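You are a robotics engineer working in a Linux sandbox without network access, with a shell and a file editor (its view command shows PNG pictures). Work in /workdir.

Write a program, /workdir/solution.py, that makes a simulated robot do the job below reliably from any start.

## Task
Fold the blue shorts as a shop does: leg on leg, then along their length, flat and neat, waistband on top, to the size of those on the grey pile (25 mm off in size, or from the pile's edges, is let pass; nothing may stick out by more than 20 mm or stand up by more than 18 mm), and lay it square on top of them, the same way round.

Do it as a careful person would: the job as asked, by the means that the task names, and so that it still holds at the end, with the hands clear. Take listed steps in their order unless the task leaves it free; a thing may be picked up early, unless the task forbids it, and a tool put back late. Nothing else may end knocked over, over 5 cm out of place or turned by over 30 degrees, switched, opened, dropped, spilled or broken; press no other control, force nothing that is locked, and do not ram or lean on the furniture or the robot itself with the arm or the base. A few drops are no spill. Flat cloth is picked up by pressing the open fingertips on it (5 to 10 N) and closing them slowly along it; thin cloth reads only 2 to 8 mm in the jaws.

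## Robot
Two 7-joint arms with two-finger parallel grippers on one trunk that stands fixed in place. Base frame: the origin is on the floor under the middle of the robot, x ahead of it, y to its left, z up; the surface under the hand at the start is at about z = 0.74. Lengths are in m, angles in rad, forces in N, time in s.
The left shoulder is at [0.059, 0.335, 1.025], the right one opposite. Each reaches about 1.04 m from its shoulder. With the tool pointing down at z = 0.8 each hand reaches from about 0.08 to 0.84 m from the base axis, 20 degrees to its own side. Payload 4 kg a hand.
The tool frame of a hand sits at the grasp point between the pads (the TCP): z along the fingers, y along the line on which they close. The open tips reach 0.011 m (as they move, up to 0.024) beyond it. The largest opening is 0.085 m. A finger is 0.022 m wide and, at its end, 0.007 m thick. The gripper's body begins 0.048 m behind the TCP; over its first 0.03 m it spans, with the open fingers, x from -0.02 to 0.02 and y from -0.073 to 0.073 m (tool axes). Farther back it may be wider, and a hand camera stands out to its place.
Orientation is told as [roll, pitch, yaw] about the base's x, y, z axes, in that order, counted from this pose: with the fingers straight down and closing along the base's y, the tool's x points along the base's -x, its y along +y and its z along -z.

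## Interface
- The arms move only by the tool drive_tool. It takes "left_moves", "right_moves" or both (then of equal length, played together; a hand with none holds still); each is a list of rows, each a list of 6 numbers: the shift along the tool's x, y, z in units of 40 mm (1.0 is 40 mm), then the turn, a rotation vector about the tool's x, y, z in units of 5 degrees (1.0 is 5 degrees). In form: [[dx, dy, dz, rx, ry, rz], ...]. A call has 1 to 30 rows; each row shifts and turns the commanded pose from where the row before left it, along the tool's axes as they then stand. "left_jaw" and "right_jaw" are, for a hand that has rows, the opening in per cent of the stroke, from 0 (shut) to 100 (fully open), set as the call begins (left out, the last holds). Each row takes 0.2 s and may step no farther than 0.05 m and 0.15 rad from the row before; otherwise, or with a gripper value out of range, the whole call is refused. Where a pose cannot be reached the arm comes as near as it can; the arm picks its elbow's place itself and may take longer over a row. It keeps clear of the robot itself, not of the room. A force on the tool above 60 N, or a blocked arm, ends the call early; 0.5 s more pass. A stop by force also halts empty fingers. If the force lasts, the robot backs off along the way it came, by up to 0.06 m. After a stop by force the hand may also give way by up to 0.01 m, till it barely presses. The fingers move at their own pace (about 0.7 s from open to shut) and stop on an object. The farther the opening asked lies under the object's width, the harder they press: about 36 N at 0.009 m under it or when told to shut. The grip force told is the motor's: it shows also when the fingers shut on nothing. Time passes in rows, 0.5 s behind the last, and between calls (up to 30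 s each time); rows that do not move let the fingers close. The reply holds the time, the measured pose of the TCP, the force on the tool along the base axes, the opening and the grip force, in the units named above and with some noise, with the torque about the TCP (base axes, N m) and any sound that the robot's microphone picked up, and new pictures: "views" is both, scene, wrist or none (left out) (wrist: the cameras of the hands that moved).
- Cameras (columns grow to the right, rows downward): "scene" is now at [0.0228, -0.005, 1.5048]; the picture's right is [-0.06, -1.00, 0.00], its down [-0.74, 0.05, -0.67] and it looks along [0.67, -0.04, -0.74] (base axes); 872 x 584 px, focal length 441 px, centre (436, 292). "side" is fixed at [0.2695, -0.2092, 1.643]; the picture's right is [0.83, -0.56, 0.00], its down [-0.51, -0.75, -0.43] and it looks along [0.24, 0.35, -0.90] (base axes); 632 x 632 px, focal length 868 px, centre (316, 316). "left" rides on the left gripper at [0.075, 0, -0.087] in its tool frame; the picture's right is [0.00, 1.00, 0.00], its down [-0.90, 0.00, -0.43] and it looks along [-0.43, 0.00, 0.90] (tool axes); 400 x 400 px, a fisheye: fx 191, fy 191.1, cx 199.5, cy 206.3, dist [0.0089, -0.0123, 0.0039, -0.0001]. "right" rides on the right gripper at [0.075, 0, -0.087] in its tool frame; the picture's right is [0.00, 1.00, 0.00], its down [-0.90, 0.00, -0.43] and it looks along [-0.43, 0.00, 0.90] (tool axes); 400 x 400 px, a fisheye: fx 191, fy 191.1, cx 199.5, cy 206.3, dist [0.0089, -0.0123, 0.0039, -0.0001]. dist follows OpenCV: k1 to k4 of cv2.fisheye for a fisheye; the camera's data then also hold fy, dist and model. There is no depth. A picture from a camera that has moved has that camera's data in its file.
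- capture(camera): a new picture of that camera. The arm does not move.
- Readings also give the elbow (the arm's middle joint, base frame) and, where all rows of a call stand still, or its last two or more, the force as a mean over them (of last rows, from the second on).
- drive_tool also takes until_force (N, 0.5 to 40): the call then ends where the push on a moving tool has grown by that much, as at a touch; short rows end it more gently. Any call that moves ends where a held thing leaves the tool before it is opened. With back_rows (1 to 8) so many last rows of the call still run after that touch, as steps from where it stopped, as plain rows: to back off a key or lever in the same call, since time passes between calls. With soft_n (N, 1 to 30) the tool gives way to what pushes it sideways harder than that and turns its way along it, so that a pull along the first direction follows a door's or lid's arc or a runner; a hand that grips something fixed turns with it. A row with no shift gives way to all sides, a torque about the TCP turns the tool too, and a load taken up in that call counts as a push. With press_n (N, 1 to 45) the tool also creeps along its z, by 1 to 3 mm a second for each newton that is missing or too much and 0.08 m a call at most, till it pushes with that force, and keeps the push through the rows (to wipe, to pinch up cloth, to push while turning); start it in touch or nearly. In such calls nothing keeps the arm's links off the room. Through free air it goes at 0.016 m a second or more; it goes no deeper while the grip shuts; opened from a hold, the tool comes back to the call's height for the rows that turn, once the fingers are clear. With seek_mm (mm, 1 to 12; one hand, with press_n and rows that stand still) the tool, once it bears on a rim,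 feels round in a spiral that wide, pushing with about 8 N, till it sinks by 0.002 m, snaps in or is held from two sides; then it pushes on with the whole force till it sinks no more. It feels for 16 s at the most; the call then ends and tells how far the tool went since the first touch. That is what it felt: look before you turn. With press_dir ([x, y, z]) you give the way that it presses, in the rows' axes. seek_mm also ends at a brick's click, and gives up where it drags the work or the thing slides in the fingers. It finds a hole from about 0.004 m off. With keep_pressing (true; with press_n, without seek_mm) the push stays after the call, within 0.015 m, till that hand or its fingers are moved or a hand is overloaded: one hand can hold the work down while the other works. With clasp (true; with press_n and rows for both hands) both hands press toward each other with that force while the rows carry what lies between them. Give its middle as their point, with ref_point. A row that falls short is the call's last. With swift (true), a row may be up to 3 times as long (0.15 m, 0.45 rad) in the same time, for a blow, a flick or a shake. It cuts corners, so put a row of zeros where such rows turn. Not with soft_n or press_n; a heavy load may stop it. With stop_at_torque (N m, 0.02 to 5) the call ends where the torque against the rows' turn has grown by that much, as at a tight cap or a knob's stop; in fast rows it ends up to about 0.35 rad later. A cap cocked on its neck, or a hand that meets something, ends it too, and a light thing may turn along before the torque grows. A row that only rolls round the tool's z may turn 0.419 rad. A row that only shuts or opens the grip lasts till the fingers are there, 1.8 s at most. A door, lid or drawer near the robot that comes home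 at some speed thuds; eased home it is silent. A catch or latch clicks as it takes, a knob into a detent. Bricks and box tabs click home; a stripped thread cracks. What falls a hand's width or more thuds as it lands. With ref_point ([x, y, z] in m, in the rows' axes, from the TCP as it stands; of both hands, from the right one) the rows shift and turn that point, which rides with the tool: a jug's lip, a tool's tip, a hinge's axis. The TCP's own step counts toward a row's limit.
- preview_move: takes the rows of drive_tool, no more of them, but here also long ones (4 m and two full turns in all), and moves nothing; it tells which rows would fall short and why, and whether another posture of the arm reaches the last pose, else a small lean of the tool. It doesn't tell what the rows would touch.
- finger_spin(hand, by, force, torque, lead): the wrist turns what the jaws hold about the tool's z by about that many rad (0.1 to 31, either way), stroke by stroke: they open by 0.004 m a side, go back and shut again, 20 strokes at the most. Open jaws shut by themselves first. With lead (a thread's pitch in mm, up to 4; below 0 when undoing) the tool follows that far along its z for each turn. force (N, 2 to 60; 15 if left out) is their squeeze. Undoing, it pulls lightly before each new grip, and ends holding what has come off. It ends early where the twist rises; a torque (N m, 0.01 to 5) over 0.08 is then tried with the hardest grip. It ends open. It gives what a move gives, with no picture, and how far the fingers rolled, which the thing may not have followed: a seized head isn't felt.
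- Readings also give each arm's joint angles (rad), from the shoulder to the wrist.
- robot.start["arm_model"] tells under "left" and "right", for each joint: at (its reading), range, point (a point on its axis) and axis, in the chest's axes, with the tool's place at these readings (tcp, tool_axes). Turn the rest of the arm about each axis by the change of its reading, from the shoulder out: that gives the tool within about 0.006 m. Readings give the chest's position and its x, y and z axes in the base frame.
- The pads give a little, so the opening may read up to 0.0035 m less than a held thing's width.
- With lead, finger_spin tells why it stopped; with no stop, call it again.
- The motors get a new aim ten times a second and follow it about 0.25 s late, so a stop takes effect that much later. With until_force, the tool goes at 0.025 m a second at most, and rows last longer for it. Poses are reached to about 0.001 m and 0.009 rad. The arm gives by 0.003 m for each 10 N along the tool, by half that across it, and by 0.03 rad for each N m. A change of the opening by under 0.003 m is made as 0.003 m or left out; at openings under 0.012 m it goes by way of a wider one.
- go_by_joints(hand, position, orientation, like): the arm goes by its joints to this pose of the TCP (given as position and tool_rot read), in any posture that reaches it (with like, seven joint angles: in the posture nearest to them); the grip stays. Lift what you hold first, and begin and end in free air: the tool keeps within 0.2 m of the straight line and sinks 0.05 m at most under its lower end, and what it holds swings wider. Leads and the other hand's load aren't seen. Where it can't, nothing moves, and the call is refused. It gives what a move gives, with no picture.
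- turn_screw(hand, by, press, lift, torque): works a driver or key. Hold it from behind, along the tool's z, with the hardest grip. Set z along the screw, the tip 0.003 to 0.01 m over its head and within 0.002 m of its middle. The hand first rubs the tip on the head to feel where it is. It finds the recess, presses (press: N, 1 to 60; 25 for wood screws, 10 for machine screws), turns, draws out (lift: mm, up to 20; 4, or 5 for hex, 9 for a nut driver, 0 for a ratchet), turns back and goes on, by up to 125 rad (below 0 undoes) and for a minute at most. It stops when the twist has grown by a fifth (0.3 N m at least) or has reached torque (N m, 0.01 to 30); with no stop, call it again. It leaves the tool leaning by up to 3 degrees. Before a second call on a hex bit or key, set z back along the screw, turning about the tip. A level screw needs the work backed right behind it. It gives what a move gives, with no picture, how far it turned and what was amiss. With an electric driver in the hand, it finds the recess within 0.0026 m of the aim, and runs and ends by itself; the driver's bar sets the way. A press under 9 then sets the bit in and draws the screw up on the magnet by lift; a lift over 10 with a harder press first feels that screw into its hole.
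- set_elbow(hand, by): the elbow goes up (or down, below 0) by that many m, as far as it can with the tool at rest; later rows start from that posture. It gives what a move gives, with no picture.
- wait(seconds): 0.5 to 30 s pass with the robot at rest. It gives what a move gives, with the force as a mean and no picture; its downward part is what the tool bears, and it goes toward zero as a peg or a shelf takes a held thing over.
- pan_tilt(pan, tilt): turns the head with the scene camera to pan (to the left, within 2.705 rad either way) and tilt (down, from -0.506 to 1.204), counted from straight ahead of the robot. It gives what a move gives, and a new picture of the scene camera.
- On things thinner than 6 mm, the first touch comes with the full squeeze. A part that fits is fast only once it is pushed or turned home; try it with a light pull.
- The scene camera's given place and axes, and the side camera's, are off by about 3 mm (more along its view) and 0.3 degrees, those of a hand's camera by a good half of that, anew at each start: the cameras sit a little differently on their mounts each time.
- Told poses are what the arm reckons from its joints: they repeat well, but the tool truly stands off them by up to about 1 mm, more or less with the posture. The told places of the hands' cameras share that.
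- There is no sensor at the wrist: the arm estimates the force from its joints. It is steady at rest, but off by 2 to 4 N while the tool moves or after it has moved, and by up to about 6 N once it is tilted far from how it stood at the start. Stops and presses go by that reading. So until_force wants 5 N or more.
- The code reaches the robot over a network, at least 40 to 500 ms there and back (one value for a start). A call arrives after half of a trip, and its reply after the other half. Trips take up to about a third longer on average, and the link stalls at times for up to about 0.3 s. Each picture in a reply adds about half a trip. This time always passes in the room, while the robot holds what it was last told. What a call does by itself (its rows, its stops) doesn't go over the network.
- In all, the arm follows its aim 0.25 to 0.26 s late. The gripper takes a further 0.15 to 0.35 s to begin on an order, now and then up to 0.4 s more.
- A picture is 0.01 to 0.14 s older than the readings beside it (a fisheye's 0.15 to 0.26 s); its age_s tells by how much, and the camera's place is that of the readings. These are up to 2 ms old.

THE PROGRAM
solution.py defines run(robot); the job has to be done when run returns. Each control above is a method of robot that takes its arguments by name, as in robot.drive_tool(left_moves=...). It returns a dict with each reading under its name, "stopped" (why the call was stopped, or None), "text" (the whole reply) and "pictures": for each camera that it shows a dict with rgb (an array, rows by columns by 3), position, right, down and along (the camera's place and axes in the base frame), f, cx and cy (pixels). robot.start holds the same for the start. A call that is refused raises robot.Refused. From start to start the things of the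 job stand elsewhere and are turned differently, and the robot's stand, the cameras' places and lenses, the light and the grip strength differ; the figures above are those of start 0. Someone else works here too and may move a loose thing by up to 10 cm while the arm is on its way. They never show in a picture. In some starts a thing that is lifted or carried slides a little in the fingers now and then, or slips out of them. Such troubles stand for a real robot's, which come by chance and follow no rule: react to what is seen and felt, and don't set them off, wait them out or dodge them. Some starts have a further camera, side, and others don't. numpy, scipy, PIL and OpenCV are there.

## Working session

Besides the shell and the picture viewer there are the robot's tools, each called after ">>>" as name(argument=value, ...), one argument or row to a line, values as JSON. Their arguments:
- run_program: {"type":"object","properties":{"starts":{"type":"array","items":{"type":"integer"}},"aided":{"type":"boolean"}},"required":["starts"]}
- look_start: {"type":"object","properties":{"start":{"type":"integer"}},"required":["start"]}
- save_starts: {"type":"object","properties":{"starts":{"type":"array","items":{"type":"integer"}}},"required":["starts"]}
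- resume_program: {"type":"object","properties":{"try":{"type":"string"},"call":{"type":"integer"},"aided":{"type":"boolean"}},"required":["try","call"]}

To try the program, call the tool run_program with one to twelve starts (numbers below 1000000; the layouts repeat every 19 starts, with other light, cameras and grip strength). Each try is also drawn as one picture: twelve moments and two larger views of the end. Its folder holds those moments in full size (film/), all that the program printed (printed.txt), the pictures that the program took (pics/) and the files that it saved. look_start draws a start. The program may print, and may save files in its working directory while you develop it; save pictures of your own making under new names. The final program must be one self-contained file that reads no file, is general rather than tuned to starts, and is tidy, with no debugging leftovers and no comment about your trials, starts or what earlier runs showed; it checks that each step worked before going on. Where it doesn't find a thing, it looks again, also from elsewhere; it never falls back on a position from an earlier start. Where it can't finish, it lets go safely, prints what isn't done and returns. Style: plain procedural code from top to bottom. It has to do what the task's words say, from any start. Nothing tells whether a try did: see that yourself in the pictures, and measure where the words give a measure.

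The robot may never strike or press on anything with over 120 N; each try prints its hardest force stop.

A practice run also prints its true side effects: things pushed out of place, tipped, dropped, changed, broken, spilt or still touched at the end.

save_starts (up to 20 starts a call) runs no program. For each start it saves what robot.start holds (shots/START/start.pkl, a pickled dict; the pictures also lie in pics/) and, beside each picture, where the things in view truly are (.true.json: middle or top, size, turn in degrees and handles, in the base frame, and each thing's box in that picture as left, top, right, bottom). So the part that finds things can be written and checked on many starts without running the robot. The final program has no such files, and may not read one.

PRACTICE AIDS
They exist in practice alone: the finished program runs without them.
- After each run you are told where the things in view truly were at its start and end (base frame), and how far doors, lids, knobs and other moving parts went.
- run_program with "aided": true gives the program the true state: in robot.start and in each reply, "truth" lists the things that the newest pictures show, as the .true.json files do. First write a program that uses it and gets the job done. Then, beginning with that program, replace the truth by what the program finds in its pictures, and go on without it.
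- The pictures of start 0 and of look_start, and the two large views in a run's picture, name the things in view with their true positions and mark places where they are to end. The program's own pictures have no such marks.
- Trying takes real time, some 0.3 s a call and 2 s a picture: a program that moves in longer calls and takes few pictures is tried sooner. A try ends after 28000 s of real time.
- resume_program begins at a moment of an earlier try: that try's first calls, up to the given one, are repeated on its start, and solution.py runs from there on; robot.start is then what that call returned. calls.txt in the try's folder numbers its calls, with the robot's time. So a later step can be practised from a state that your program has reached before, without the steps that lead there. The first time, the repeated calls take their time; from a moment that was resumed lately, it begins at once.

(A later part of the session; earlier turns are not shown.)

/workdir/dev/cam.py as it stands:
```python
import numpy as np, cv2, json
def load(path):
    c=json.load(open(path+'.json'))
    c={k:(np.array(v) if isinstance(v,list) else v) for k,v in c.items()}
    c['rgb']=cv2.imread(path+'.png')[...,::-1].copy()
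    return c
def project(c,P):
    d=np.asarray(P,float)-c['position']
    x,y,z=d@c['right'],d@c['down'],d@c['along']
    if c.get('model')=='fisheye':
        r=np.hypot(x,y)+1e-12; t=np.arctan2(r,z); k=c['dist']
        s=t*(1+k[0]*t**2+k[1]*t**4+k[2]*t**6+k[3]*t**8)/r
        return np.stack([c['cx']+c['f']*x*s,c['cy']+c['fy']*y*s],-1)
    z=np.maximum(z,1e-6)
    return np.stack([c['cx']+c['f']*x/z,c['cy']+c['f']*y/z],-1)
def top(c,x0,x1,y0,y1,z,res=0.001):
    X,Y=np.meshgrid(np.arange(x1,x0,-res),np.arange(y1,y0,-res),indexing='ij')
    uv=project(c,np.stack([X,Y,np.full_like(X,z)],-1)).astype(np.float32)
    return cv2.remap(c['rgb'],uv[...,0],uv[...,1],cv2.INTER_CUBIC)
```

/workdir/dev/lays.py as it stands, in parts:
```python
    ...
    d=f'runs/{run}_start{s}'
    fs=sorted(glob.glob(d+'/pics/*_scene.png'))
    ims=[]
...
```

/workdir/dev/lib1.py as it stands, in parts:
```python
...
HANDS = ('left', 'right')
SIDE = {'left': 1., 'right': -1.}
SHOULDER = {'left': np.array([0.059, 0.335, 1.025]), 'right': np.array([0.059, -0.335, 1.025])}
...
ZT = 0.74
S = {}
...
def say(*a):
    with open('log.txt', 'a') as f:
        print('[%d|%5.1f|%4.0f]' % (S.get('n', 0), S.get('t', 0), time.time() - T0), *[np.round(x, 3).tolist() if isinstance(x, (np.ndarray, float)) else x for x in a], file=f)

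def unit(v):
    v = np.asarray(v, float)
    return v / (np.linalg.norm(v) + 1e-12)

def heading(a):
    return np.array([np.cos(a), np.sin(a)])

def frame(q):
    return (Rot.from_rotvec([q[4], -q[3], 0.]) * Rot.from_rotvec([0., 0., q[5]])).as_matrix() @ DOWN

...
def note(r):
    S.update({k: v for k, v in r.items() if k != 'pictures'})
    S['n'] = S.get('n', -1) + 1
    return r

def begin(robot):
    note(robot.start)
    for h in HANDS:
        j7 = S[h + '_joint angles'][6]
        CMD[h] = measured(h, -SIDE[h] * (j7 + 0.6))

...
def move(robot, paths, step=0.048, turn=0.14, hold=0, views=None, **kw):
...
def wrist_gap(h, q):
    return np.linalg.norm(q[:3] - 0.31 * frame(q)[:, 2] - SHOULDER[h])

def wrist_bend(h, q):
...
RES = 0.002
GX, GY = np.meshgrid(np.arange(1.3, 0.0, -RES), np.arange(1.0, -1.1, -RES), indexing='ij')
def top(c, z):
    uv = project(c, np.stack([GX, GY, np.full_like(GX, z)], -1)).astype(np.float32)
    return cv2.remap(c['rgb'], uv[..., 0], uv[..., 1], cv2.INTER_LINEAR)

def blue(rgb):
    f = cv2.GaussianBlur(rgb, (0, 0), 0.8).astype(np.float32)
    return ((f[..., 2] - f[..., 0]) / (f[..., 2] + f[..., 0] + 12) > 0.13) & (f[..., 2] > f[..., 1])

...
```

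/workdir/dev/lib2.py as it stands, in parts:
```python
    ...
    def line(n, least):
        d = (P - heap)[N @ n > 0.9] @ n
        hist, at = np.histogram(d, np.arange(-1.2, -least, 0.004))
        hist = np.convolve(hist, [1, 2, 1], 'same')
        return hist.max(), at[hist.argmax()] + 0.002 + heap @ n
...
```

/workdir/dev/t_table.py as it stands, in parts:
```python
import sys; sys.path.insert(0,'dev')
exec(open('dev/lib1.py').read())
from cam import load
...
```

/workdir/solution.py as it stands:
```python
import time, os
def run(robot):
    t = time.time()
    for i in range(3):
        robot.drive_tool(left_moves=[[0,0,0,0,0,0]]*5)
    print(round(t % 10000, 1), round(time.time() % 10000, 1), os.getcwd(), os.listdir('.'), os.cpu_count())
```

View /workdir/dev/v.png

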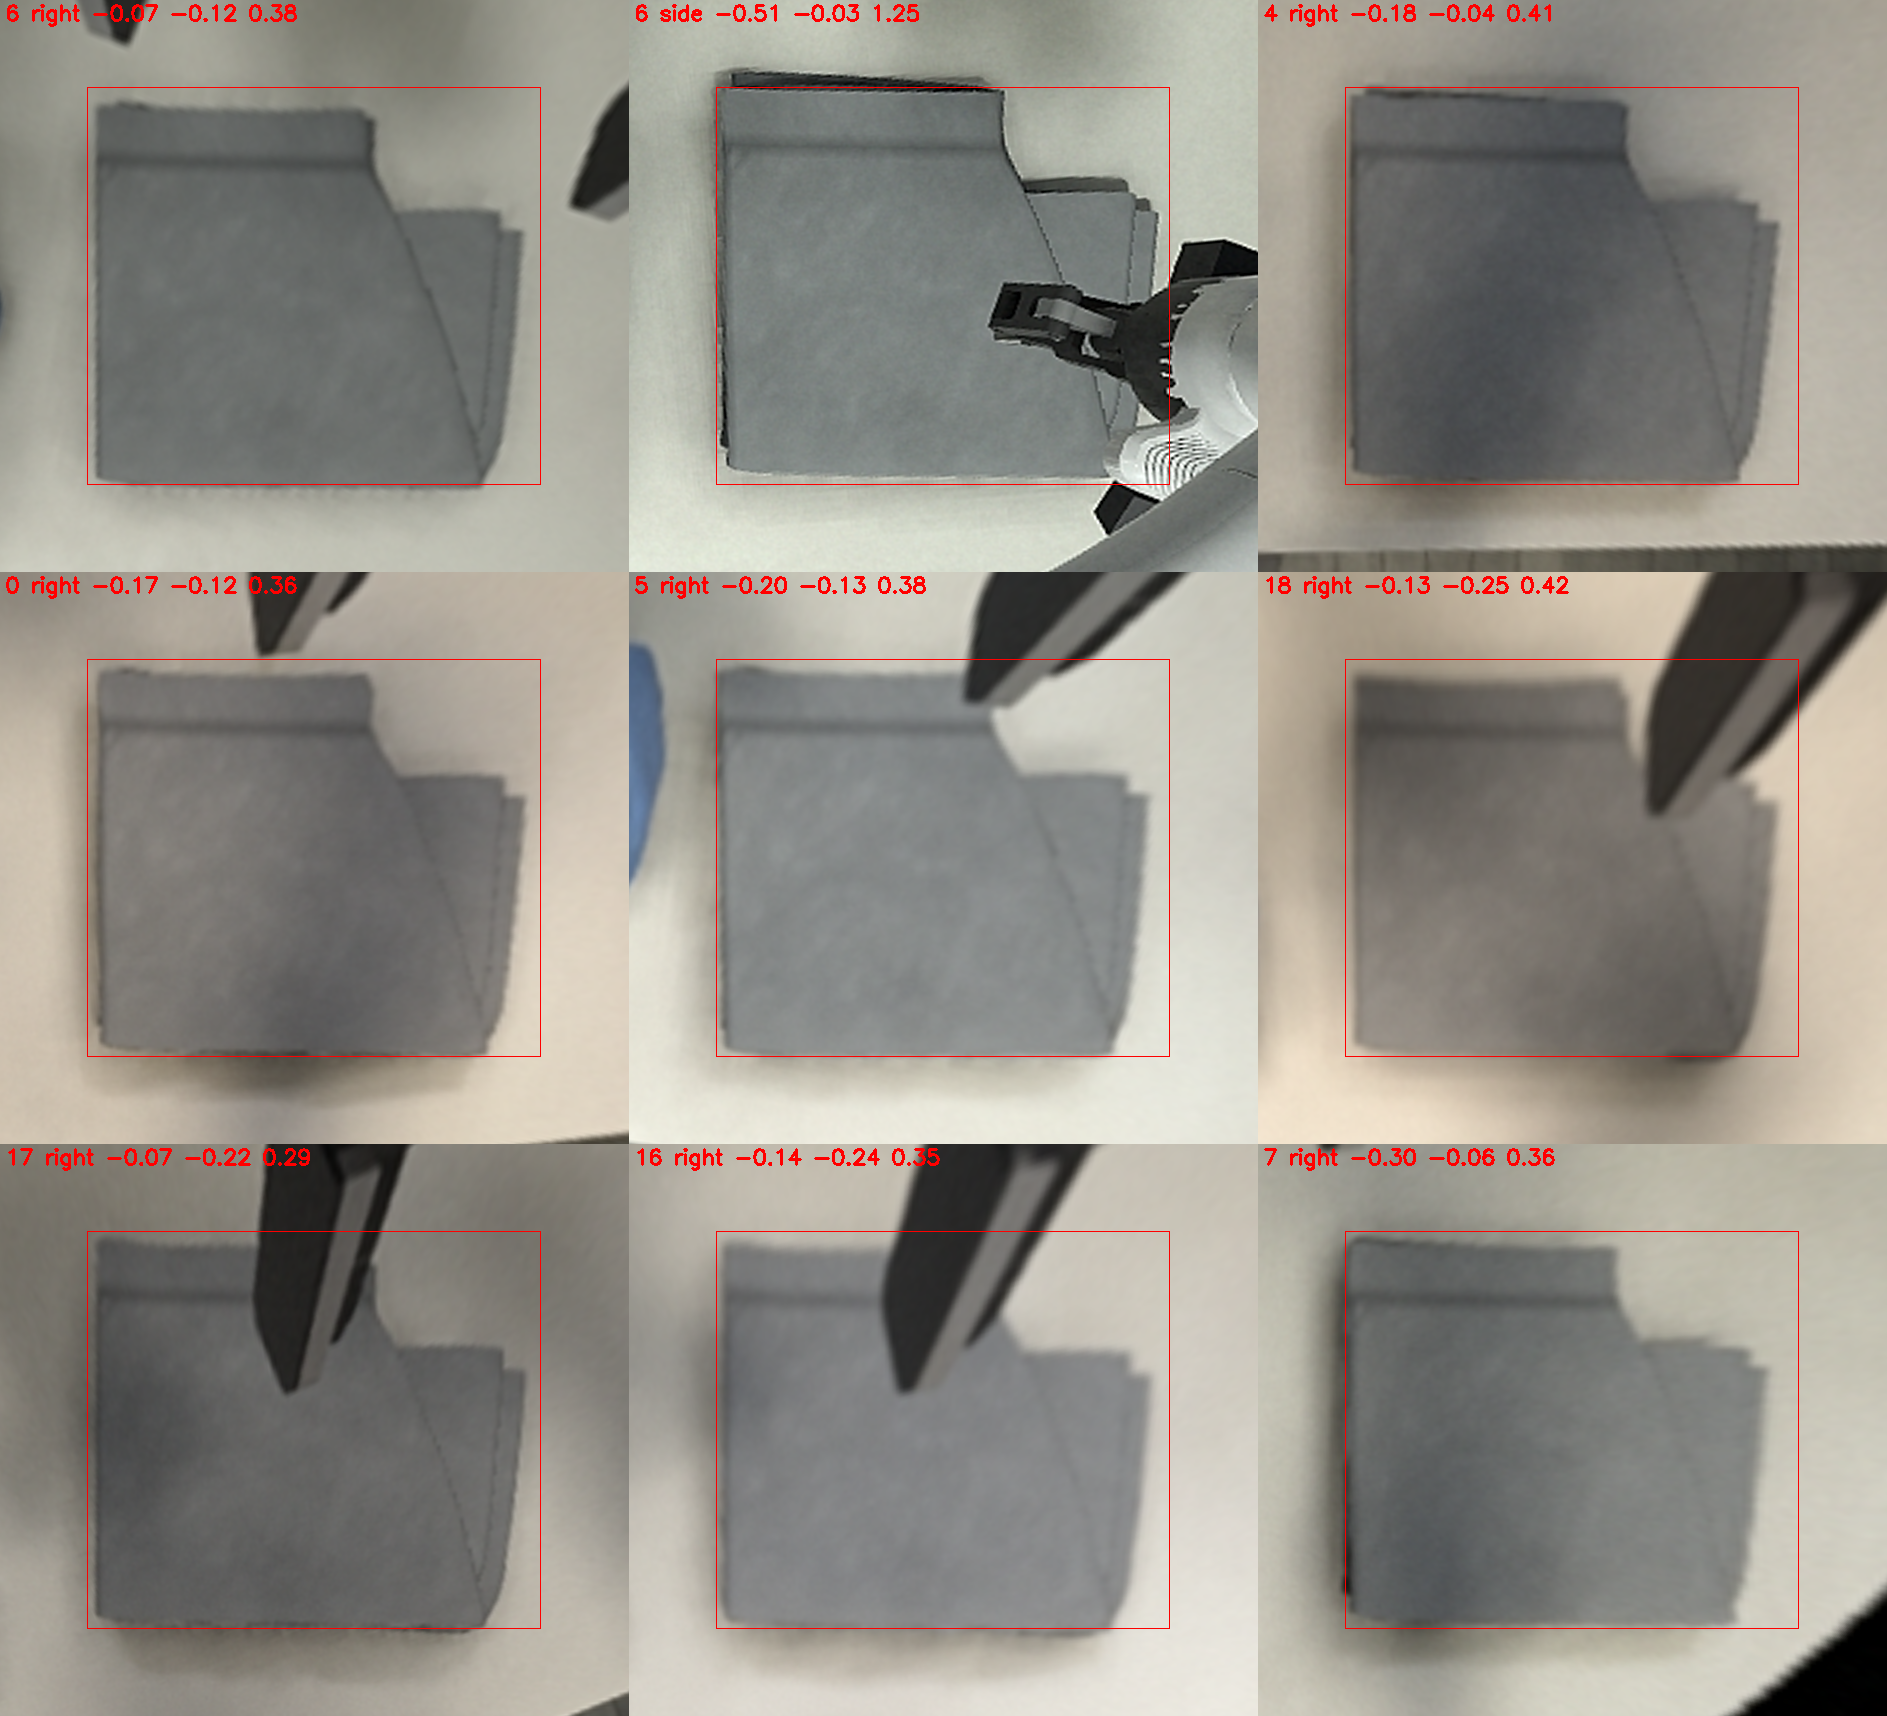

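```bash
cd /workdir; cat > dev/lib3.py <<'EOF'
from scipy.ndimage import map_coordinates
from scipy.optimize import minimize

SEAM = np.array([(0, .178), (.04, .18), (.10, .212), (.18, .245), (.27, .272), (.425, .312)])
INSEAM = np.array([(.455, .052), (.31, .027), (.282, .016), (.27, 0)])
MIRROR = np.array([1, -1])
HIPS = np.vstack([SEAM[4::-1] * MIRROR, SEAM[:5]])
FLAT = np.vstack([SEAM, INSEAM, (INSEAM * MIRROR)[-2::-1], (SEAM * MIRROR)[::-1], SEAM[:1]])
HALF = np.vstack([[(0, 0)], INSEAM[::-1] * MIRROR, SEAM[::-1] * MIRROR, [(0, 0)]])

def turned(P, a):
    return np.asarray(P) @ np.array([heading(a), heading(a + np.pi / 2)])

def placed(P, pose):
    return turned(P, pose[2]) + pose[:2]

def local(P, pose):
    return turned(np.asarray(P) - pose[:2], -pose[2])

def angle(v):
    return np.arctan2(v[1], v[0])

def wrap(a):
    return (a + np.pi) % (2 * np.pi) - np.pi

def sample(image, P):
    return map_coordinates(image, [(GX[0, 0] - P[..., 0]) / RES, (GY[0, 0] - P[..., 1]) / RES], order=1, mode='nearest')

def points(mask):
    return np.stack([GX[mask], GY[mask]], -1)

def shorts_mask(c, z=ZT + 0.004):
    m = cv2.morphologyEx(blue(top(c, z)).astype(np.uint8), cv2.MORPH_OPEN, np.ones((3, 3), np.uint8))
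    n, lab, st, _ = cv2.connectedComponentsWithStats(m)
    return lab == 1 + np.argmax(st[1:, 4]) if n > 1 else m > 0

def edge_points(line):
    P, N = [], []
    for a, b in zip(line[:-1], line[1:]):
        n = max(1, round(np.linalg.norm(b - a) / 0.01))
        P += [a + (b - a) * (i + 0.5) / n for i in range(n)]
        N += [turned(unit(b - a), np.pi / 2)] * n
    return np.array(P), np.array(N)

def fit(image, line, angles, reach=0.015):
    P, N = edge_points(line)
    mid = P.mean(0)
    image = image.astype(np.float32)
    coarse = cv2.GaussianBlur(image, (0, 0), 3)[::4, ::4]
    best = (-np.inf,)
    for a in angles:
        kernel = np.zeros((121, 121), np.float32)
        for sign in (1, -1):
            i, j = np.round(60 - turned(P - mid - sign * reach * N, a) / (4 * RES)).astype(int).T
            np.add.at(kernel, (i, j), sign / len(P))
        match = cv2.filter2D(coarse, -1, kernel, borderType=cv2.BORDER_REPLICATE)
        i, j = np.unravel_index(match.argmax(), match.shape)
        best = max(best, (match[i, j], GX[4 * i, 0], GY[0, 4 * j], a))
    soft = cv2.GaussianBlur(image, (0, 0), 2)
    gain = lambda x, d: np.mean([sample(soft, placed(P - mid - e * N, x)) - sample(soft, placed(P - mid + e * N, x)) for e in d])
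    x = np.array(best[1:])
    x = minimize(lambda x: -gain(x, reach * np.array([.25, .6, 1])), x, method='Nelder-Mead', options={'initial_simplex': x + np.vstack([np.zeros(3), np.diag([.008, .008, .04])]), 'xatol': 3e-4}).x
    return np.array([*placed(-mid, x), x[2]]), gain(x, [reach])
EOF
cat > dev/t_fit.py <<'EOF'
import sys,glob,os,re,ast; sys.path.insert(0,'dev')
from cam import load
exec(open('dev/lib1.py').read()); exec(open('dev/lib3.py').read())
ims=[]
fs=[]
for d in sorted(glob.glob('runs/004_start*')): fs.append(sorted(glob.glob(d+'/pics/*_scene.png'))[-1])
for d in sorted(glob.glob('runs/005_start*')): fs+=sorted(glob.glob(d+'/pics/*_scene.png'))[5:10]
res=[]
for f in fs:
    c=load(f[:-4]); m=shorts_mask(c)
    P=points(m)
    if len(P)<100 or P[:,0].max()>1.2: continue
    t=time.time()
    pose,s=fit(m,HIPS,np.radians(np.arange(0,360,6)),0.02)
    im=top(c,0.744)[...,::-1].copy()
    px=lambda Q:np.stack([(GY[0,0]-Q[:,1])/RES,(GX[0,0]-Q[:,0])/RES],-1).astype(np.int32)
    cv2.polylines(im,[px(placed(HIPS,pose))],False,(0,0,255),2)
    i,j=px(P.mean(0)[None])[0][::-1]
    im=cv2.resize(cv2.getRectSubPix(im,(440,400),(float(j),float(i))),(242,220))
    cv2.putText(im,'%s %.2f A%.3f'%(f.split('/')[1].replace('_start','-')[2:],s,m.sum()*RES**2),(3,18),0,0.55,(0,0,255),2)
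    res.append((s,im))
print(time.time()-t)
ims=[i for s,i in sorted(res,key=lambda r:-r[0])]
while len(ims)%8: ims.append(ims[0]*0)
cv2.imwrite('dev/v.png',np.vstack([np.hstack(ims[i:i+8]) for i in range(0,len(ims),8)]))
EOF
python3 dev/t_fit.py
```

```text
0.20940566062927246
```

View /workdir/dev/v.png

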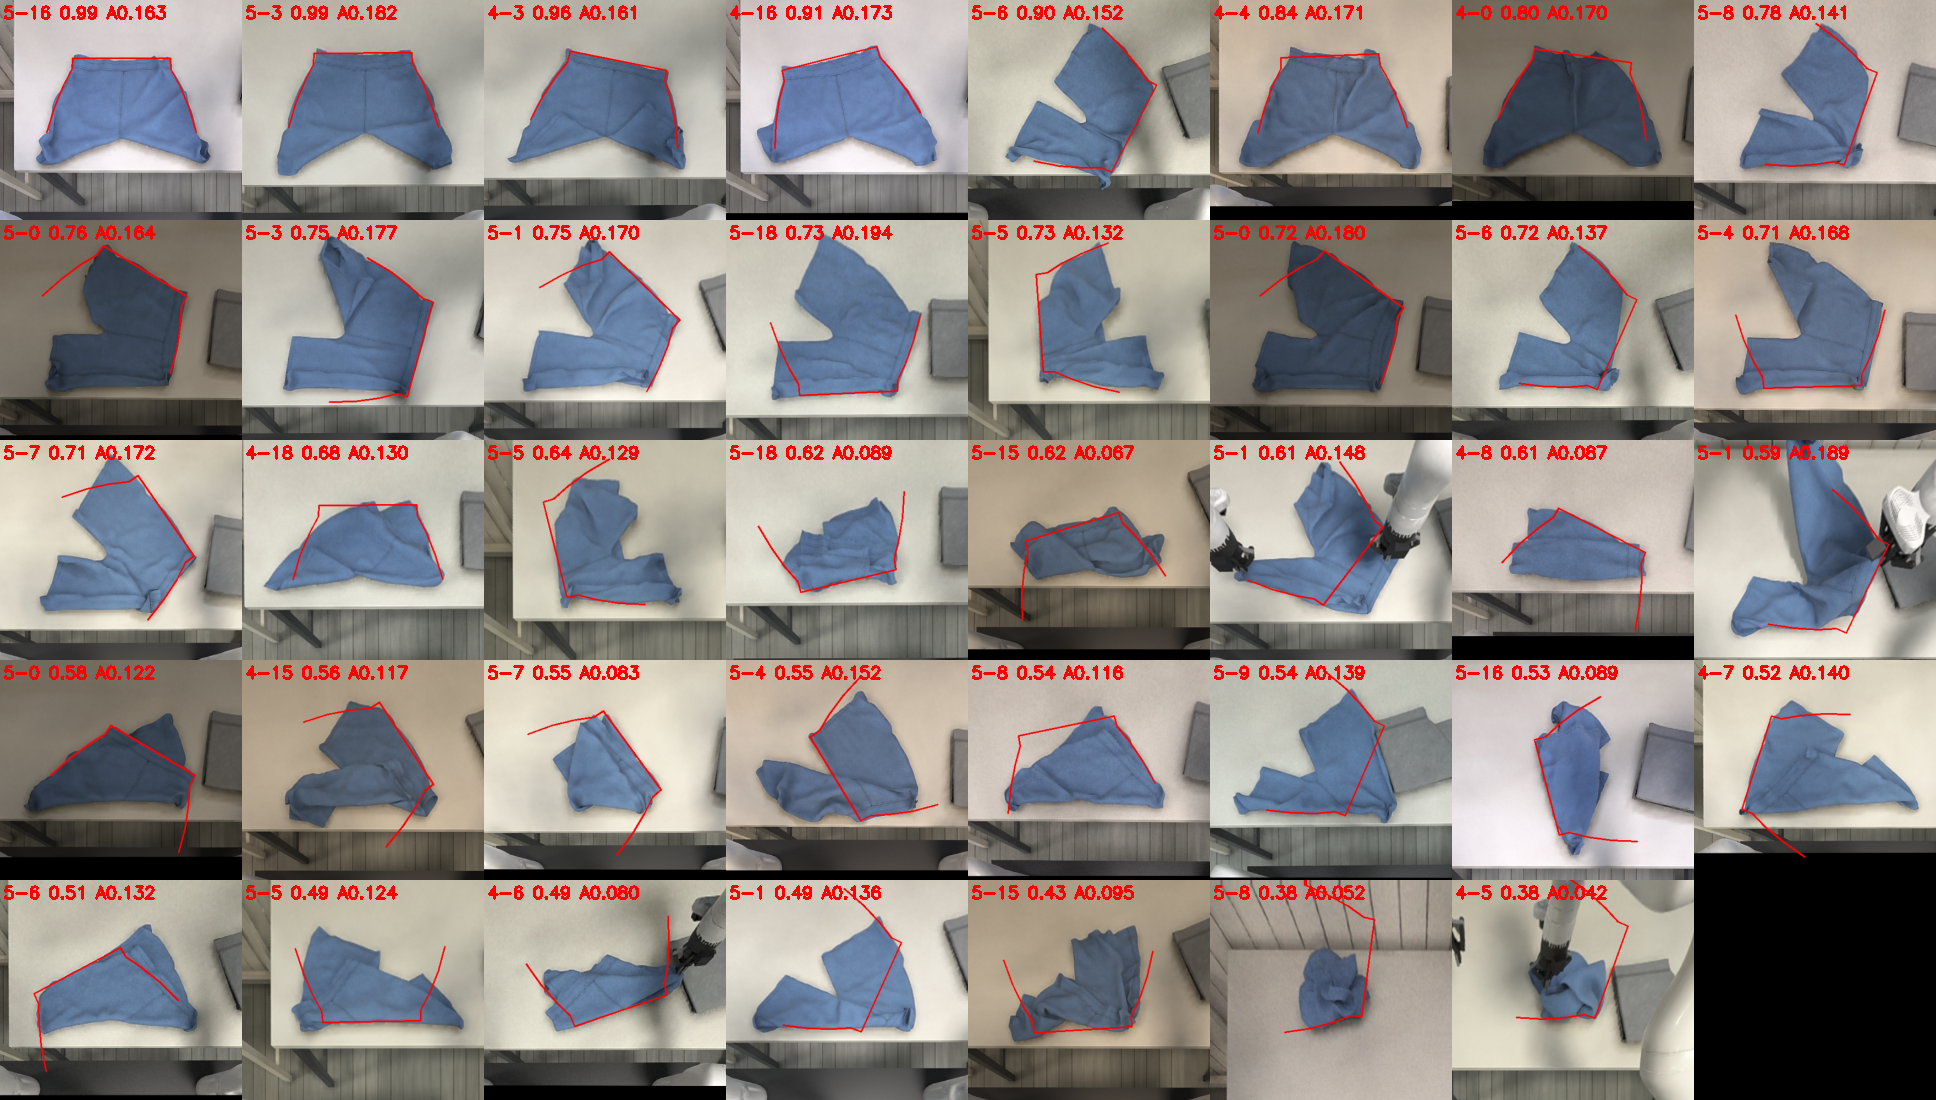

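```bash
cd /workdir; grep -h -B1 -A2 -iE "force (on|above|limit)|overload|blocked|left the" runs/005_start*/log.txt | grep -v TRUTH | cut -c1-260 | head -50; echo; grep -h -B1 "top_z': 1\.[24]" runs/005_start*/log.txt | grep "'l'.*'r'" | cut -c1-220 | python3 -c "
import sys,re,ast,numpy as np
for l in sys.stdin:
    m=re.findall(r\"\('[lr]', (\[.*?\]), (\[.*?\]), ([\d.]+)\)\",l)
    if len(m)<2: continue
    (p,f,w),(q,g,v)=[(np.array(eval(a)),np.array(eval(b)),float(c)) for a,b,c in m]
    if max(w,v)>0.02: continue
    d=p-q; L=np.linalg.norm(d); print(round(L,3), round(-f@d/L,1), round(g@d/L,1), w,v)
" | sort -n | column -c 200
```

```text
[27| 91.7| 946]   drive 1 {'press_n': 7, 'left_jaw': 0, 'right_jaw': 0}  ('l', [0.6753, -0.1248, 0.7681], [-2.6, -1.7, 7.9], 0.0032) ('r', [0.3489, -0.2283, 0.7737], [2.6, 1.1, 7.7], 0.006)
[28| 94.0| 970]   drive 27 {'views': 'scene'} stopped in row 8 (right hand): the force on the tool passed its limit at 60 N (the readings are from after the stop); the commanded pose is now the measured one ('l', [0.711, -0.0637, 1.0387], [0.8, 2.7, 4.2], 0.00
[29|101.0|1025]   drive 29 {}  ('l', [0.5203, 0.2591, 0.8884], [0.9, 0.9, -0.3], 0.0032) ('r', [0.523, -0.1611, 0.8891], [0.6, -1.3, 1.4], 0.0036)
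--
[35|121.3|1154]   drive 1 {'press_n': 7, 'left_jaw': 0, 'right_jaw': 0}  ('l', [0.3349, 0.2518, 0.7688], [-0.5, -6.9, 5.2], 0.006) ('r', [0.369, -0.1411, 0.77], [-1.0, 5.0, 7.0], 0.0071)
[36|122.8|1171]   drive 23 {'views': 'scene'} stopped in row 4 (right hand): the held thing left the tool; the commanded pose is now the measured one ('l', [0.3569, 0.2585, 0.9284], [-0.3, -1.5, -1.0], 0.0043) ('r', [0.3909, -0.1485, 0.929], [-0.6, -0.8, 1.4],
[37|129.8|1231]   drive 29 {}  ('l', [0.4877, 0.2604, 0.859], [0.8, 0.4, -0.5], 0.0043) ('r', [0.4862, -0.1596, 0.8592], [-0.6, 0.9, 0.5], 0.0)
--
[27| 88.8| 902]   drive 1 {'press_n': 7, 'left_jaw': 0, 'right_jaw': 0}  ('l', [0.3887, 0.3101, 0.7735], [2.9, -3.5, 7.4], 0.0075) ('r', [0.687, 0.2087, 0.7685], [-1.5, 1.1, 9.0], 0.0036)
[28| 92.2| 950]   drive 27 {'views': 'scene'} stopped in row 13 (left hand): the held thing left the tool; the commanded pose is now the measured one ('l', [0.5438, 0.3444, 1.2593], [-0.6, -0.9, 0.8], 0.0) ('r', [0.8016, 0.0109, 1.2564], [4.3, -0.5, -2.3], 0.0
[29| 98.9|1005]   drive 29 {}  ('l', [0.3777, 0.2452, 0.7746], [1.4, -1.8, 0.8], 0.0) ('r', [0.3786, -0.1741, 0.7773], [5.0, -0.5, 6.8], 0.0033)
--
[36|140.5|1213]   drive 26 {} stopped in row 23 (left hand): the arm was blocked; the commanded pose is now the measured one ('l', [0.492, 0.069, 0.8724], [2.6, -12.8, 0.1], 0.0055) ('r', [0.5064, -0.3145, 0.8765], [-0.6, 8.4, -0.4], 0.0052)
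[37|143.4|1236]   drive 1 {'left_jaw': 50, 'right_jaw': 50}  ('l', [0.4915, 0.0621, 0.8738], [1.9, -1.6, -0.1], 0.0423) ('r', [0.5077, -0.3096, 0.878], [2.0, -0.1, 0.7], 0.042)
[38|146.6|1247]   drive 11 {'views': 'scene'}  ('l', [0.3969, 0.4832, 1.0549], [1.2, -0.5, -0.4], 0.0423) ('r', [0.3949, -0.6822, 1.055], [1.7, 0.8, -0.5], 0.042)
--
[43|164.4|1421]   drive 27 {} stopped in row 15 (left hand): the held thing left the tool; the commanded pose is now the measured one ('l', [0.7571, 0.1278, 1.1451], [2.9, -2.4, 1.2], 0.0) ('r', [0.7548, -0.3351, 1.1531], [2.2, 1.2, -1.0], 0.0041)
[44|166.2|1439]   drive 1 {'left_jaw': 50, 'right_jaw': 50}  ('l', [0.7571, 0.1275, 1.1451], [2.9, -2.5, 1.1], 0.0429) ('r', [0.755, -0.3354, 1.1532], [2.0, 1.0, 0.3], 0.0432)
[45|169.7|1451]   drive 13 {'views': 'scene'}  ('l', [0.3998, 0.4789, 1.0496], [1.7, -1.5, 0.1], 0.0429) ('r', [0.4, -0.6812, 1.0499], [1.5, -0.5, 0.4], 0.0432)
--
[29|109.9|1052]   drive 1 {'press_n': 7, 'left_jaw': 0, 'right_jaw': 0}  ('l', [0.3983, 0.3002, 0.7692], [-2.0, -1.0, 6.1], 0.0055) ('r', [0.4263, -0.0609, 0.7702], [-0.7, 1.9, 6.8], 0.0067)
[30|113.2|1095]   drive 22 {'views': 'scene'} stopped in row 11 (right hand): the held thing left the tool; the commanded pose is now the measured one ('l', [0.5601, 0.3283, 1.2215], [-2.6, 1.2, -3.2], 0.0047) ('r', [0.5745, -0.0954, 1.2224], [2.1, 1.8, -1.7],
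[30|113.2|1095]      ! right hand out of reach, approached as far as the arm can: row 11 (row 11: joint 1 at its end (1 is at the shoulder); short by 0.007 m and 0.017 rad)
bash: column: command not found
```

```bash
cd /workdir; grep -h -B1 "top_z': 1\.[24]" runs/005_start*/log.txt | grep "'l'.*'r'" | python3 -c "
import sys,re,ast,numpy as np
o=[]
for l in sys.stdin:
    m=re.findall(r\"\('[lr]', (\[.*?\]), (\[.*?\]), ([\d.]+)\)\",l)
    if len(m)<2: continue
    (p,f,w),(q,g,v)=[(np.array(eval(a)),np.array(eval(b)),float(c)) for a,b,c in m]
    if max(w,v)>0.02: continue
    d=p-q; L=np.linalg.norm(d); o.append('%.2f:%.0f,%.0f'%(L,-f@d/L,g@d/L))
print(sorted(o))
"; python3 -c "
import pickle
s=pickle.load(open('shots/0/start.pkl','rb'))
for h in ('left','right'):
    m=s['arm_model'][h]
    print(h, m if not isinstance(m,dict) else {k:v for k,v in m.items()})
"; grep -h '!' runs/00[45]_start*/log.txt runs/004_start*/printed.txt 2>/dev/null | sed -E 's/.*! //; s/[0-9]+\.[0-9]+/#/g; s/row [0-9]+/row/g' | sort | uniq -c | sort -rn | cut -c1-220 | head -20; grep -B6 "arm was blocked" runs/005_start*/log.txt | cut -c1-250
```

```text
['0.25:1,2', '0.30:3,3', '0.38:11,12', '0.38:17,12', '0.38:17,12', '0.39:11,6', '0.39:11,7', '0.39:12,5', '0.39:13,7', '0.40:-0,3', '0.40:0,7', '0.40:1,-1', '0.40:1,3', '0.40:1,6', '0.40:1,7', '0.40:10,2', '0.40:11,6', '0.40:4,2', '0.40:6,7', '0.40:6,7', '0.41:-2,5', '0.41:1,4', '0.41:4,3', '0.41:5,-1', '0.41:5,1', '0.41:5,3', '0.41:6,0', '0.41:6,1', '0.41:7,7', '0.41:8,0', '0.41:8,3', '0.42:-2,0', '0.42:-4,2', '0.42:0,-3', '0.42:1,0', '0.42:3,5', '0.42:7,1', '0.47:4,-1', '0.53:0,6', '0.53:3,4', '0.54:1,1', '0.54:5,0', '0.55:3,2', '0.56:2,-1', '0.57:-2,2', '0.58:4,1']
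left {'at': [-0.13038, 0.48206, -0.68975, 1.37968, 0.30508, 1.38649, 2.58274], 'range': [[-3.05433, 3.05433], [-2.19911, 2.19911], [-3.05433, 3.05433], [0.03491, 2.53073], [-3.05433, 3.05433], [-2.04204, 2.04204], [-3.05433, 3.05433]], 'point': [[0.06, 0.33, -0.1284], [0.0593, 0.3353, 0.0], [0.1552, 0.3543, 0.1864], [0.249, 0.3617, 0.3747], [0.4199, 0.2478, 0.3385], [0.5081, 0.1925, 0.3191], [0.5081, 0.1923, 0.1516]], 'axis': [[0.0, 0.0, -1.0], [-0.13, 0.9915, 0.0], [0.4597, 0.0603, 0.886], [0.4588, 0.8382, -0.295], [0.8339, -0.5208, -0.1828], [0.5297, 0.8482, 0.0002], [0.0006, -0.0001, -1.0]], 'slides': [False, False, False, False, False, False, False], 'tcp': [0.5082, 0.1923, 0.0096], 'tool_axes': [[-1.0, -0.0006, -0.0006], [-0.0006, 1.0, -0.0001], [0.0006, -0.0001, -1.0]]}
right {'at': [-0.6744, 0.56496, -1.3179, 1.54339, 0.54943, 1.46049, 2.47156], 'range': [[-3.05433, 3.05433], [-2.19911, 2.19911], [-3.05433, 3.05433], [0.03491, 2.53073], [-3.05433, 3.05433], [-2.04204, 2.04204], [-3.05433, 3.05433]], 'point': [[0.06, -0.33, -0.1284], [0.0566, -0.3342, 0.0], [0.1406, -0.4095, 0.1777], [0.2255, -0.4753, 0.3587], [0.3852, -0.3427, 0.3389], [0.4678, -0.2774, 0.3272], [0.4677, -0.2775, 0.1597]], 'axis': [[0.0, 0.0, 1.0], [0.6245, 0.781, 0.0], [-0.4181, 0.3343, -0.8446], [-0.4824, 0.7061, 0.5183], [-0.7809, -0.6148, 0.1108], [-0.6187, 0.7857, -0.0008], [0.0, 0.0011, 1.0]], 'slides': [False, False, False, False, False, False, False], 'tcp': [0.4677, -0.2776, 0.0177], 'tool_axes': [[-1.0, 0.003, 0.0], [0.003, 1.0, -0.0011], [0.0, -0.0011, -1.0]]}
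     11 right hand out of reach, approached as far as the arm can: row (row: joint 1 at its end (1 is at the shoulder); short by # m and # rad)
      5 right hand out of reach, approached as far as the arm can: row (row: joint 4 at its end (1 is at the shoulder); short by # m and # rad)
      4 left hand out of reach, approached as far as the arm can: row (row: the arm can't take that pose from this posture; short by # m and # rad)
      4 left hand out of reach, approached as far as the arm can: row (row: joint 1 at its end (1 is at the shoulder); short by # m and # rad)
      3 right hand out of reach, approached as far as the arm can: row (row: the arm can't take that pose from this posture; short by # m and # rad)
      2 right hand out of reach, approached as far as the arm can: row (row: joint 6, 7 at its end (1 is at the shoulder); short by # m and # rad)
      1 left hand out of reach, approached as far as the arm can: row (row: the arm would meet the other arm; short by # m and # rad)
runs/005_start3/log.txt-[32|127.0|1082]   drive 12 {'left_jaw': 58.82352941176471, 'right_jaw': 58.82352941176471}  ('l', [0.3745, 0.0789, 0.7651], [1.4, -0.9, 4.0], 0.0505) ('r', [0.3361, -0.2962, 0.7676], [1.2, 3.0, 0.4], 0.0508)
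runs/005_start3/log.txt-[33|128.2|1094]   drive 2 {'press_n': 7}  ('l', [0.3745, 0.079, 0.7648], [0.9, -1.6, 6.9], 0.0508) ('r', [0.3361, -0.296, 0.7656], [0.6, 2.7, 5.1], 0.0508)
runs/005_start3/log.txt-[34|131.4|1130]   drive 1 {'press_n': 7, 'left_jaw': 0, 'right_jaw': 0}  ('l', [0.3734, 0.0737, 0.7694], [1.3, -7.8, 8.3], 0.0081) ('r', [0.3376, -0.2925, 0.7691], [0.5, 9.3, 8.0], 0.0075)
runs/005_start3/log.txt-[35|134.8|1167]   drive 23 {'views': 'scene'}  ('l', [0.5534, 0.091, 1.2463], [2.6, -25.5, 1.0], 0.0061) ('r', [0.5517, -0.2971, 1.2691], [0.8, 23.7, -3.5], 0.0075)
runs/005_start3/log.txt-[35|134.8|1167]      ! left hand out of reach, approached as far as the arm can: row 12 (row 12: joint 1 at its end (1 is at the shoulder); short by 0.031 m and 0.052 rad)
runs/005_start3/log.txt-[35|134.8|1167]    TRUTH {'centre': [0.568, -0.175, 1.057], 'top_z': 1.278, 'own_corners': [[0.551, 0.084, 1.212], [0.608, -0.1, 0.743], [0.533, -0.365, 0.995], [0.55, -0.294, 1.275]], 'lies_open': 0.18, 'neck': [0.554, -0.343
runs/005_start3/log.txt:[36|140.5|1213]   drive 26 {} stopped in row 23 (left hand): the arm was blocked; the commanded pose is now the measured one ('l', [0.492, 0.069, 0.8724], [2.6, -12.8, 0.1], 0.0055) ('r', [0.5064, -0.3145, 0.8765], [-0.6, 8.4,
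```

```bash
cd /workdir; head -c 1500 runs/005_start3/calls.txt; echo; ls -la runs/005_start3; cat runs/005_start3/pics/022_scene.json; grep -h -B3 "joint 1 at" runs/005_start*/log.txt | grep -v TRUTH | sed -E "s/\], \[[-0-9., ]*\], /] /g" | cut -c1-170 | head -50
```

```text
1 5.5 s drive_tool
2 7.1 s pan_tilt
3 12.7 s drive_tool
4 13.9 s drive_tool
5 19.8 s drive_tool
6 24.2 s drive_tool
7 30.0 s drive_tool
8 32.4 s drive_tool
9 33.7 s drive_tool
10 36.4 s drive_tool
11 41.2 s drive_tool
12 46.6 s drive_tool
13 49.7 s drive_tool
14 50.9 s drive_tool
15 56.7 s drive_tool
16 61.6 s drive_tool
17 67.4 s drive_tool
18 69.8 s drive_tool
19 71.1 s drive_tool
20 74.6 s drive_tool
21 79.4 s drive_tool
22 84.4 s drive_tool
23 86.0 s drive_tool
24 89.1 s drive_tool
25 93.9 s drive_tool
26 96.3 s drive_tool
27 102.2 s drive_tool
28 108.6 s drive_tool
29 113.7 s drive_tool
30 116.6 s drive_tool
31 123.3 s drive_tool
32 127.0 s drive_tool
33 128.2 s drive_tool
34 131.4 s drive_tool
35 134.8 s drive_tool
36 140.5 s drive_tool
37 143.4 s drive_tool
38 146.6 s drive_tool
39 150.3 s drive_tool
40 151.5 s drive_tool
41 157.4 s drive_tool
42 160.0 s drive_tool
43 164.4 s drive_tool
44 166.2 s drive_tool
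45 169.7 s drive_tool
46 177.6 s drive_tool
47 178.7 s drive_tool
48 180.5 s drive_tool
49 182.5 s drive_tool
50 187.1 s drive_tool

total 1492
drwxr-xr-x  4 agent agent    4096 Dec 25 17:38 .
drwxr-xr-x 33 agent agent    4096 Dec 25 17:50 ..
-rw-r--r--  1 agent agent    1061 Jan  1  1970 calls.txt
drwxr-xr-x  2 agent agent    4096 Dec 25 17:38 film
-rw-r--r--  1 agent agent 1466974 Jan  1  1970 film.png
-rw-r--r--  1 agent agent   12835 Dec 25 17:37 log.txt
drwxr-xr-x  2 agent agent    4096 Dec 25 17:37 pics
-rw-r--r--  1 agent agent       0 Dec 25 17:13 printed.txt
-rw-r--r--  1 agent agent   18015 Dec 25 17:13 solution.py
[33|128.2|1094]   drive 2 {'press_n': 7}  ('l', [0.3745, 0.079, 0.7648] 0.0508) ('r', [0.3361, -0.296, 0.7656] 0.0508)
[34|131.4|1130]   drive 1 {'press_n': 7, 'left_jaw': 0, 'right_jaw': 0}  ('l', [0.3734, 0.0737, 0.7694] 0.0081) ('r', [0.3376, -0.2925, 0.7691] 0.0075)
[35|134.8|1167]   drive 23 {'views': 'scene'}  ('l', [0.5534, 0.091, 1.2463] 0.0061) ('r', [0.5517, -0.2971, 1.2691] 0.0075)
[35|134.8|1167]      ! left hand out of reach, approached as far as the arm can: row 12 (row 12: joint 1 at its end (1 is at the shoulder); short by 0.031 m and 0.052 rad
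--
[40|151.5|1268]   drive 2 {'press_n': 7}  ('l', [0.5122, 0.057, 0.767] 0.0508) ('r', [0.5116, -0.3045, 0.7674] 0.0505)
[41|157.4|1339]   drive 1 {'press_n': 7, 'left_jaw': 0, 'right_jaw': 0}  ('l', [0.5126, 0.0546, 0.7707] 0.0075) ('r', [0.5119, -0.3018, 0.7692] 0.0043)
[42|160.0|1372]   drive 21 {'views': 'scene'}  ('l', [0.5878, 0.073, 1.1294] 0.0081) ('r', [0.606, -0.3082, 1.1637] 0.0043)
[42|160.0|1372]      ! left hand out of reach, approached as far as the arm can: row 9 (row 9: joint 1 at its end (1 is at the shoulder); short by 0.043 m and 0.035 rad)
--
[45|169.7|1451] cycle 3 False [[0.851, -0.22], [0.678, -0.437]] 0.42
[45|169.7|1451] NO POSE left [0.844, -0.241, 0.765]
[46|177.6|1460]   drive 20 {'left_jaw': 58.82352941176471, 'right_jaw': 58.82352941176471}  ('l', [0.7742, -0.1386, 0.8505] 0.0499) ('r', [0.6636, -0.4375, 0.8534] 0.0499
[46|177.6|1460]      ! left hand out of reach, approached as far as the arm can: row 17 (row 17: joint 1 at its end (1 is at the shoulder); short by 0.038 m and 0.087 rad
[47|178.7|1461]   drive 2 {'press_n': 7}  ('l', [0.7754, -0.1375, 0.8507] 0.0499) ('r', [0.6636, -0.4377, 0.8505] 0.0499)
[47|178.7|1461]      ! left hand out of reach, approached as far as the arm can: row 1 (row 1: joint 1 at its end (1 is at the shoulder); short by 0.0 m and 0.0 rad)
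--
[42|161.2|1529]   drive 23 {'views': 'scene'}  ('l', [0.9032, 0.2506, 1.394] 0.007) ('r', [0.8996, -0.1533, 1.3928] 0.0037)
[43|166.7|1571]   drive 20 {}  ('l', [0.3043, 0.2597, 0.7758] 0.007) ('r', [0.3373, -0.1557, 0.7843] 0.0044)
[43|166.7|1571]      ! right hand out of reach, approached as far as the arm can: row 20 (row 20: joint 1 at its end (1 is at the shoulder); short by 0.034 m and 0.087 ra
[44|169.1|1589]   drive 1 {'left_jaw': 50, 'right_jaw': 50}  ('l', [0.3054, 0.256, 0.7763] 0.0433) ('r', [0.3362, -0.1526, 0.7847] 0.0429)
[45|170.2|1596]   drive 11 {'views': 'scene'}  ('l', [0.3025, 0.2618, 0.8203] 0.0433) ('r', [0.3362, -0.1526, 0.7847] 0.0429)
[45|170.2|1596]      ! right hand out of reach, approached as far as the arm can: row 1 (row 1: joint 1 at its end (1 is at the shoulder); short by 0.046 m and 0.035 rad)
--
[49|187.3|1719]   drive 26 {'views': 'scene'}  ('l', [0.9008, 0.2447, 1.3949] 0.0041) ('r', [0.8977, -0.1395, 1.3934] 0.0022)
[50|192.9|1745]   drive 20 {}  ('l', [0.3096, 0.2492, 0.7775] 0.0044) ('r', [0.3463, -0.1435, 0.7863] 0.0037)
[50|192.9|1745]      ! right hand out of reach, approached as far as the arm can: row 20 (row 20: joint 1 at its end (1 is at the shoulder); short by 0.042 m and 0.105 ra
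[51|195.9|1761]   drive 1 {'left_jaw': 50, 'right_jaw': 50}  ('l', [0.3182, 0.2383, 0.7814] 0.0429) ('r', [0.3452, -0.1317, 0.7888] 0.0425)
[51|195.9|1761]      ! left hand out of reach, approached as far as the arm can: row 1 (row 1: the arm can't take that pose from this posture; short by 0.0 m and 0.087 ra
[51|195.9|1761]      ! right hand out of reach, approached as far as the arm can: row 1 (row 1: joint 1 at its end (1 is at the shoulder); short by 0.0 m and 0.087 rad)
--
[28|103.9| 983]   drive 2 {'press_n': 7}  ('l', [0.3974, 0.301, 0.7638] 0.0508) ('r', [0.4266, -0.0618, 0.7681] 0.0508)
[29|109.9|1052]   drive 1 {'press_n': 7, 'left_jaw': 0, 'right_jaw': 0}  ('l', [0.3983, 0.3002, 0.7692] 0.0055) ('r', [0.4263, -0.0609, 0.7702] 0.0067)
[30|113.2|1095]   drive 22 {'views': 'scene'} stopped in row 11 (right hand): the held thing left the tool; the commanded pose is now the measured one ('l', [0.5601, 0.32
[30|113.2|1095]      ! right hand out of reach, approached as far as the arm can: row 11 (row 11: joint 1 at its end (1 is at the shoulder); short by 0.007 m and 0.017 ra
[31|116.7|1120]   drive 26 {}  ('l', [0.8401, 0.321, 1.2563] 0.0047) ('r', [0.8573, -0.1003, 1.2875] 0.0)
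[31|116.7|1120]      ! right hand out of reach, approached as far as the arm can: row 11 (row 11: joint 1 at its end (1 is at the shoulder); short by 0.038 m and 0.122 ra
[32|118.6|1136]   drive 1 {'left_jaw': 50, 'right_jaw': 50}  ('l', [0.8404, 0.321, 1.2558] 0.0428) ('r', [0.8571, -0.1002, 1.288] 0.0425)
[33|119.8|1146]   drive 15 {'views': 'scene'}  ('l', [0.8218, 0.3213, 1.2964] 0.0428) ('r', [0.8512, -0.1017, 1.2994] 0.0425)
[33|119.8|1146]      ! right hand out of reach, approached as far as the arm can: row 1 (row 1: joint 1 at its end (1 is at the shoulder); short by 0.034 m and 0.0 rad)
--
[33|119.8|1146] cycle 2 False [[0.849, 0.304], [0.838, 0.295]] 0.42
[33|119.8|1146] NO POSE right [0.859, 0.301, 0.765]
[34|122.5|1149]   drive 15 {'left_jaw': 58.82352941176471, 'right_jaw': 58.82352941176471}  ('l', [0.8416, 0.3189, 1.0945] 0.05) ('r', [0.847, 0.0684, 1.0912] 0.0505)
[34|122.5|1149]      ! right hand out of reach, approached as far as the arm can: row 6 (row 6: joint 1 at its end (1 is at the shoulder); short by 0.005 m and 0.0 rad)
[35|123.6|1150]   drive 2 {'press_n': 7}  ('l', [0.843, 0.3185, 1.093] 0.05) ('r', [0.8481, 0.0683, 1.0907] 0.0505)
[35|123.6|1150]      ! right hand out of reach, approached as far as the arm can: row 1 (row 1: joint 1 at its end (1 is at the shoulder); short by 0.0 m and 0.0 rad)
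--
[38|131.8|1161] cycle 3 False [[0.849, 0.304], [0.838, 0.295]] 0.42
[38|131.8|1161] NO POSE right [0.859, 0.301, 0.765]cat: runs/005_start3/pics/022_scene.json: No such file or directory
```

```bash
cd /workdir; cat > dev/e_arm.py <<'EOF'
import os
def pose(h, tip, yaw, lean, least):
    out = unit(np.array(tip[:2]) - SHOULDER[h][:2])
    for t in sorted(np.arange(-0.9, 1.75, 0.03), key=abs):
        q = np.array([*tip, *(t * out + lean), yaw]); q[:3] -= 0.024 * frame(q)[:, 2]
        if least < wrist_gap(h, q) < 0.69 and wrist_bend(h, q) < 1.85: return q
    return q
def run(robot):
    begin(robot)
    st = int(os.getcwd().split('start')[1]); var = st // 19
    least = [0.28, 0.28, 0.36, 0.36, 0.32, 0.28][var]
    def show(tag): say(tag, *[(h[0], np.round(S[h + '_joint angles'], 2).tolist(), np.round(S[h + '_elbow'], 2).tolist()) for h in HANDS])
    show('start')
    parks = {h: pose(h, [0.4, SIDE[h] * 0.62, 1.05], 0., np.zeros(2), least) for h in HANDS}
    sw = dict(step=0.1, turn=0.3, swift=True) if var == 5 else {}
    move(robot, parks, **sw); show('park')
    for cyc in range(3):
        if var in (1, 3) and cyc == 0:
            for h in HANDS: note(robot.set_elbow(hand=h, by=-0.08))
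            show('elbow')
        m = [0.0, 0.15, -0.05][cyc]
        P = lambda u, z, half, lean: {h: pose(h, [u, m + SIDE[h] * half, z], 0., np.array([lean, 0.]), least) for h in HANDS}
        move(robot, P(0.72, 0.87, 0.17, 0), **sw); show('far')
        move(robot, P(0.9, 1.25, 0.15, 0.)); show('hang')
        ps = [P(0.9 - 0.58 * s, 0.87 + 0.38 * (1 - s) ** 1.4, 0.15, 0.55 * s) for s in np.linspace(0, 1, 8)]
        move(robot, {h: [p[h] for p in ps] for h in HANDS}); show('laid')
        move(robot, parks, **sw); show('park')
        move(robot, P(0.3, 0.87, 0.3, 0), **sw); show('near')
        ps = [P(0.3 + 0.55 * s * s, 0.87 + 0.38 * s, 0.29, 0.) for s in np.linspace(0, 1, 8)]
        move(robot, {h: [p[h] for p in ps] for h in HANDS}); show('hang2')
        move(robot, parks, **sw); show('park')
EOF
cat dev/lib1.py dev/e_arm.py > solution.py
```

```text
(no output)
```

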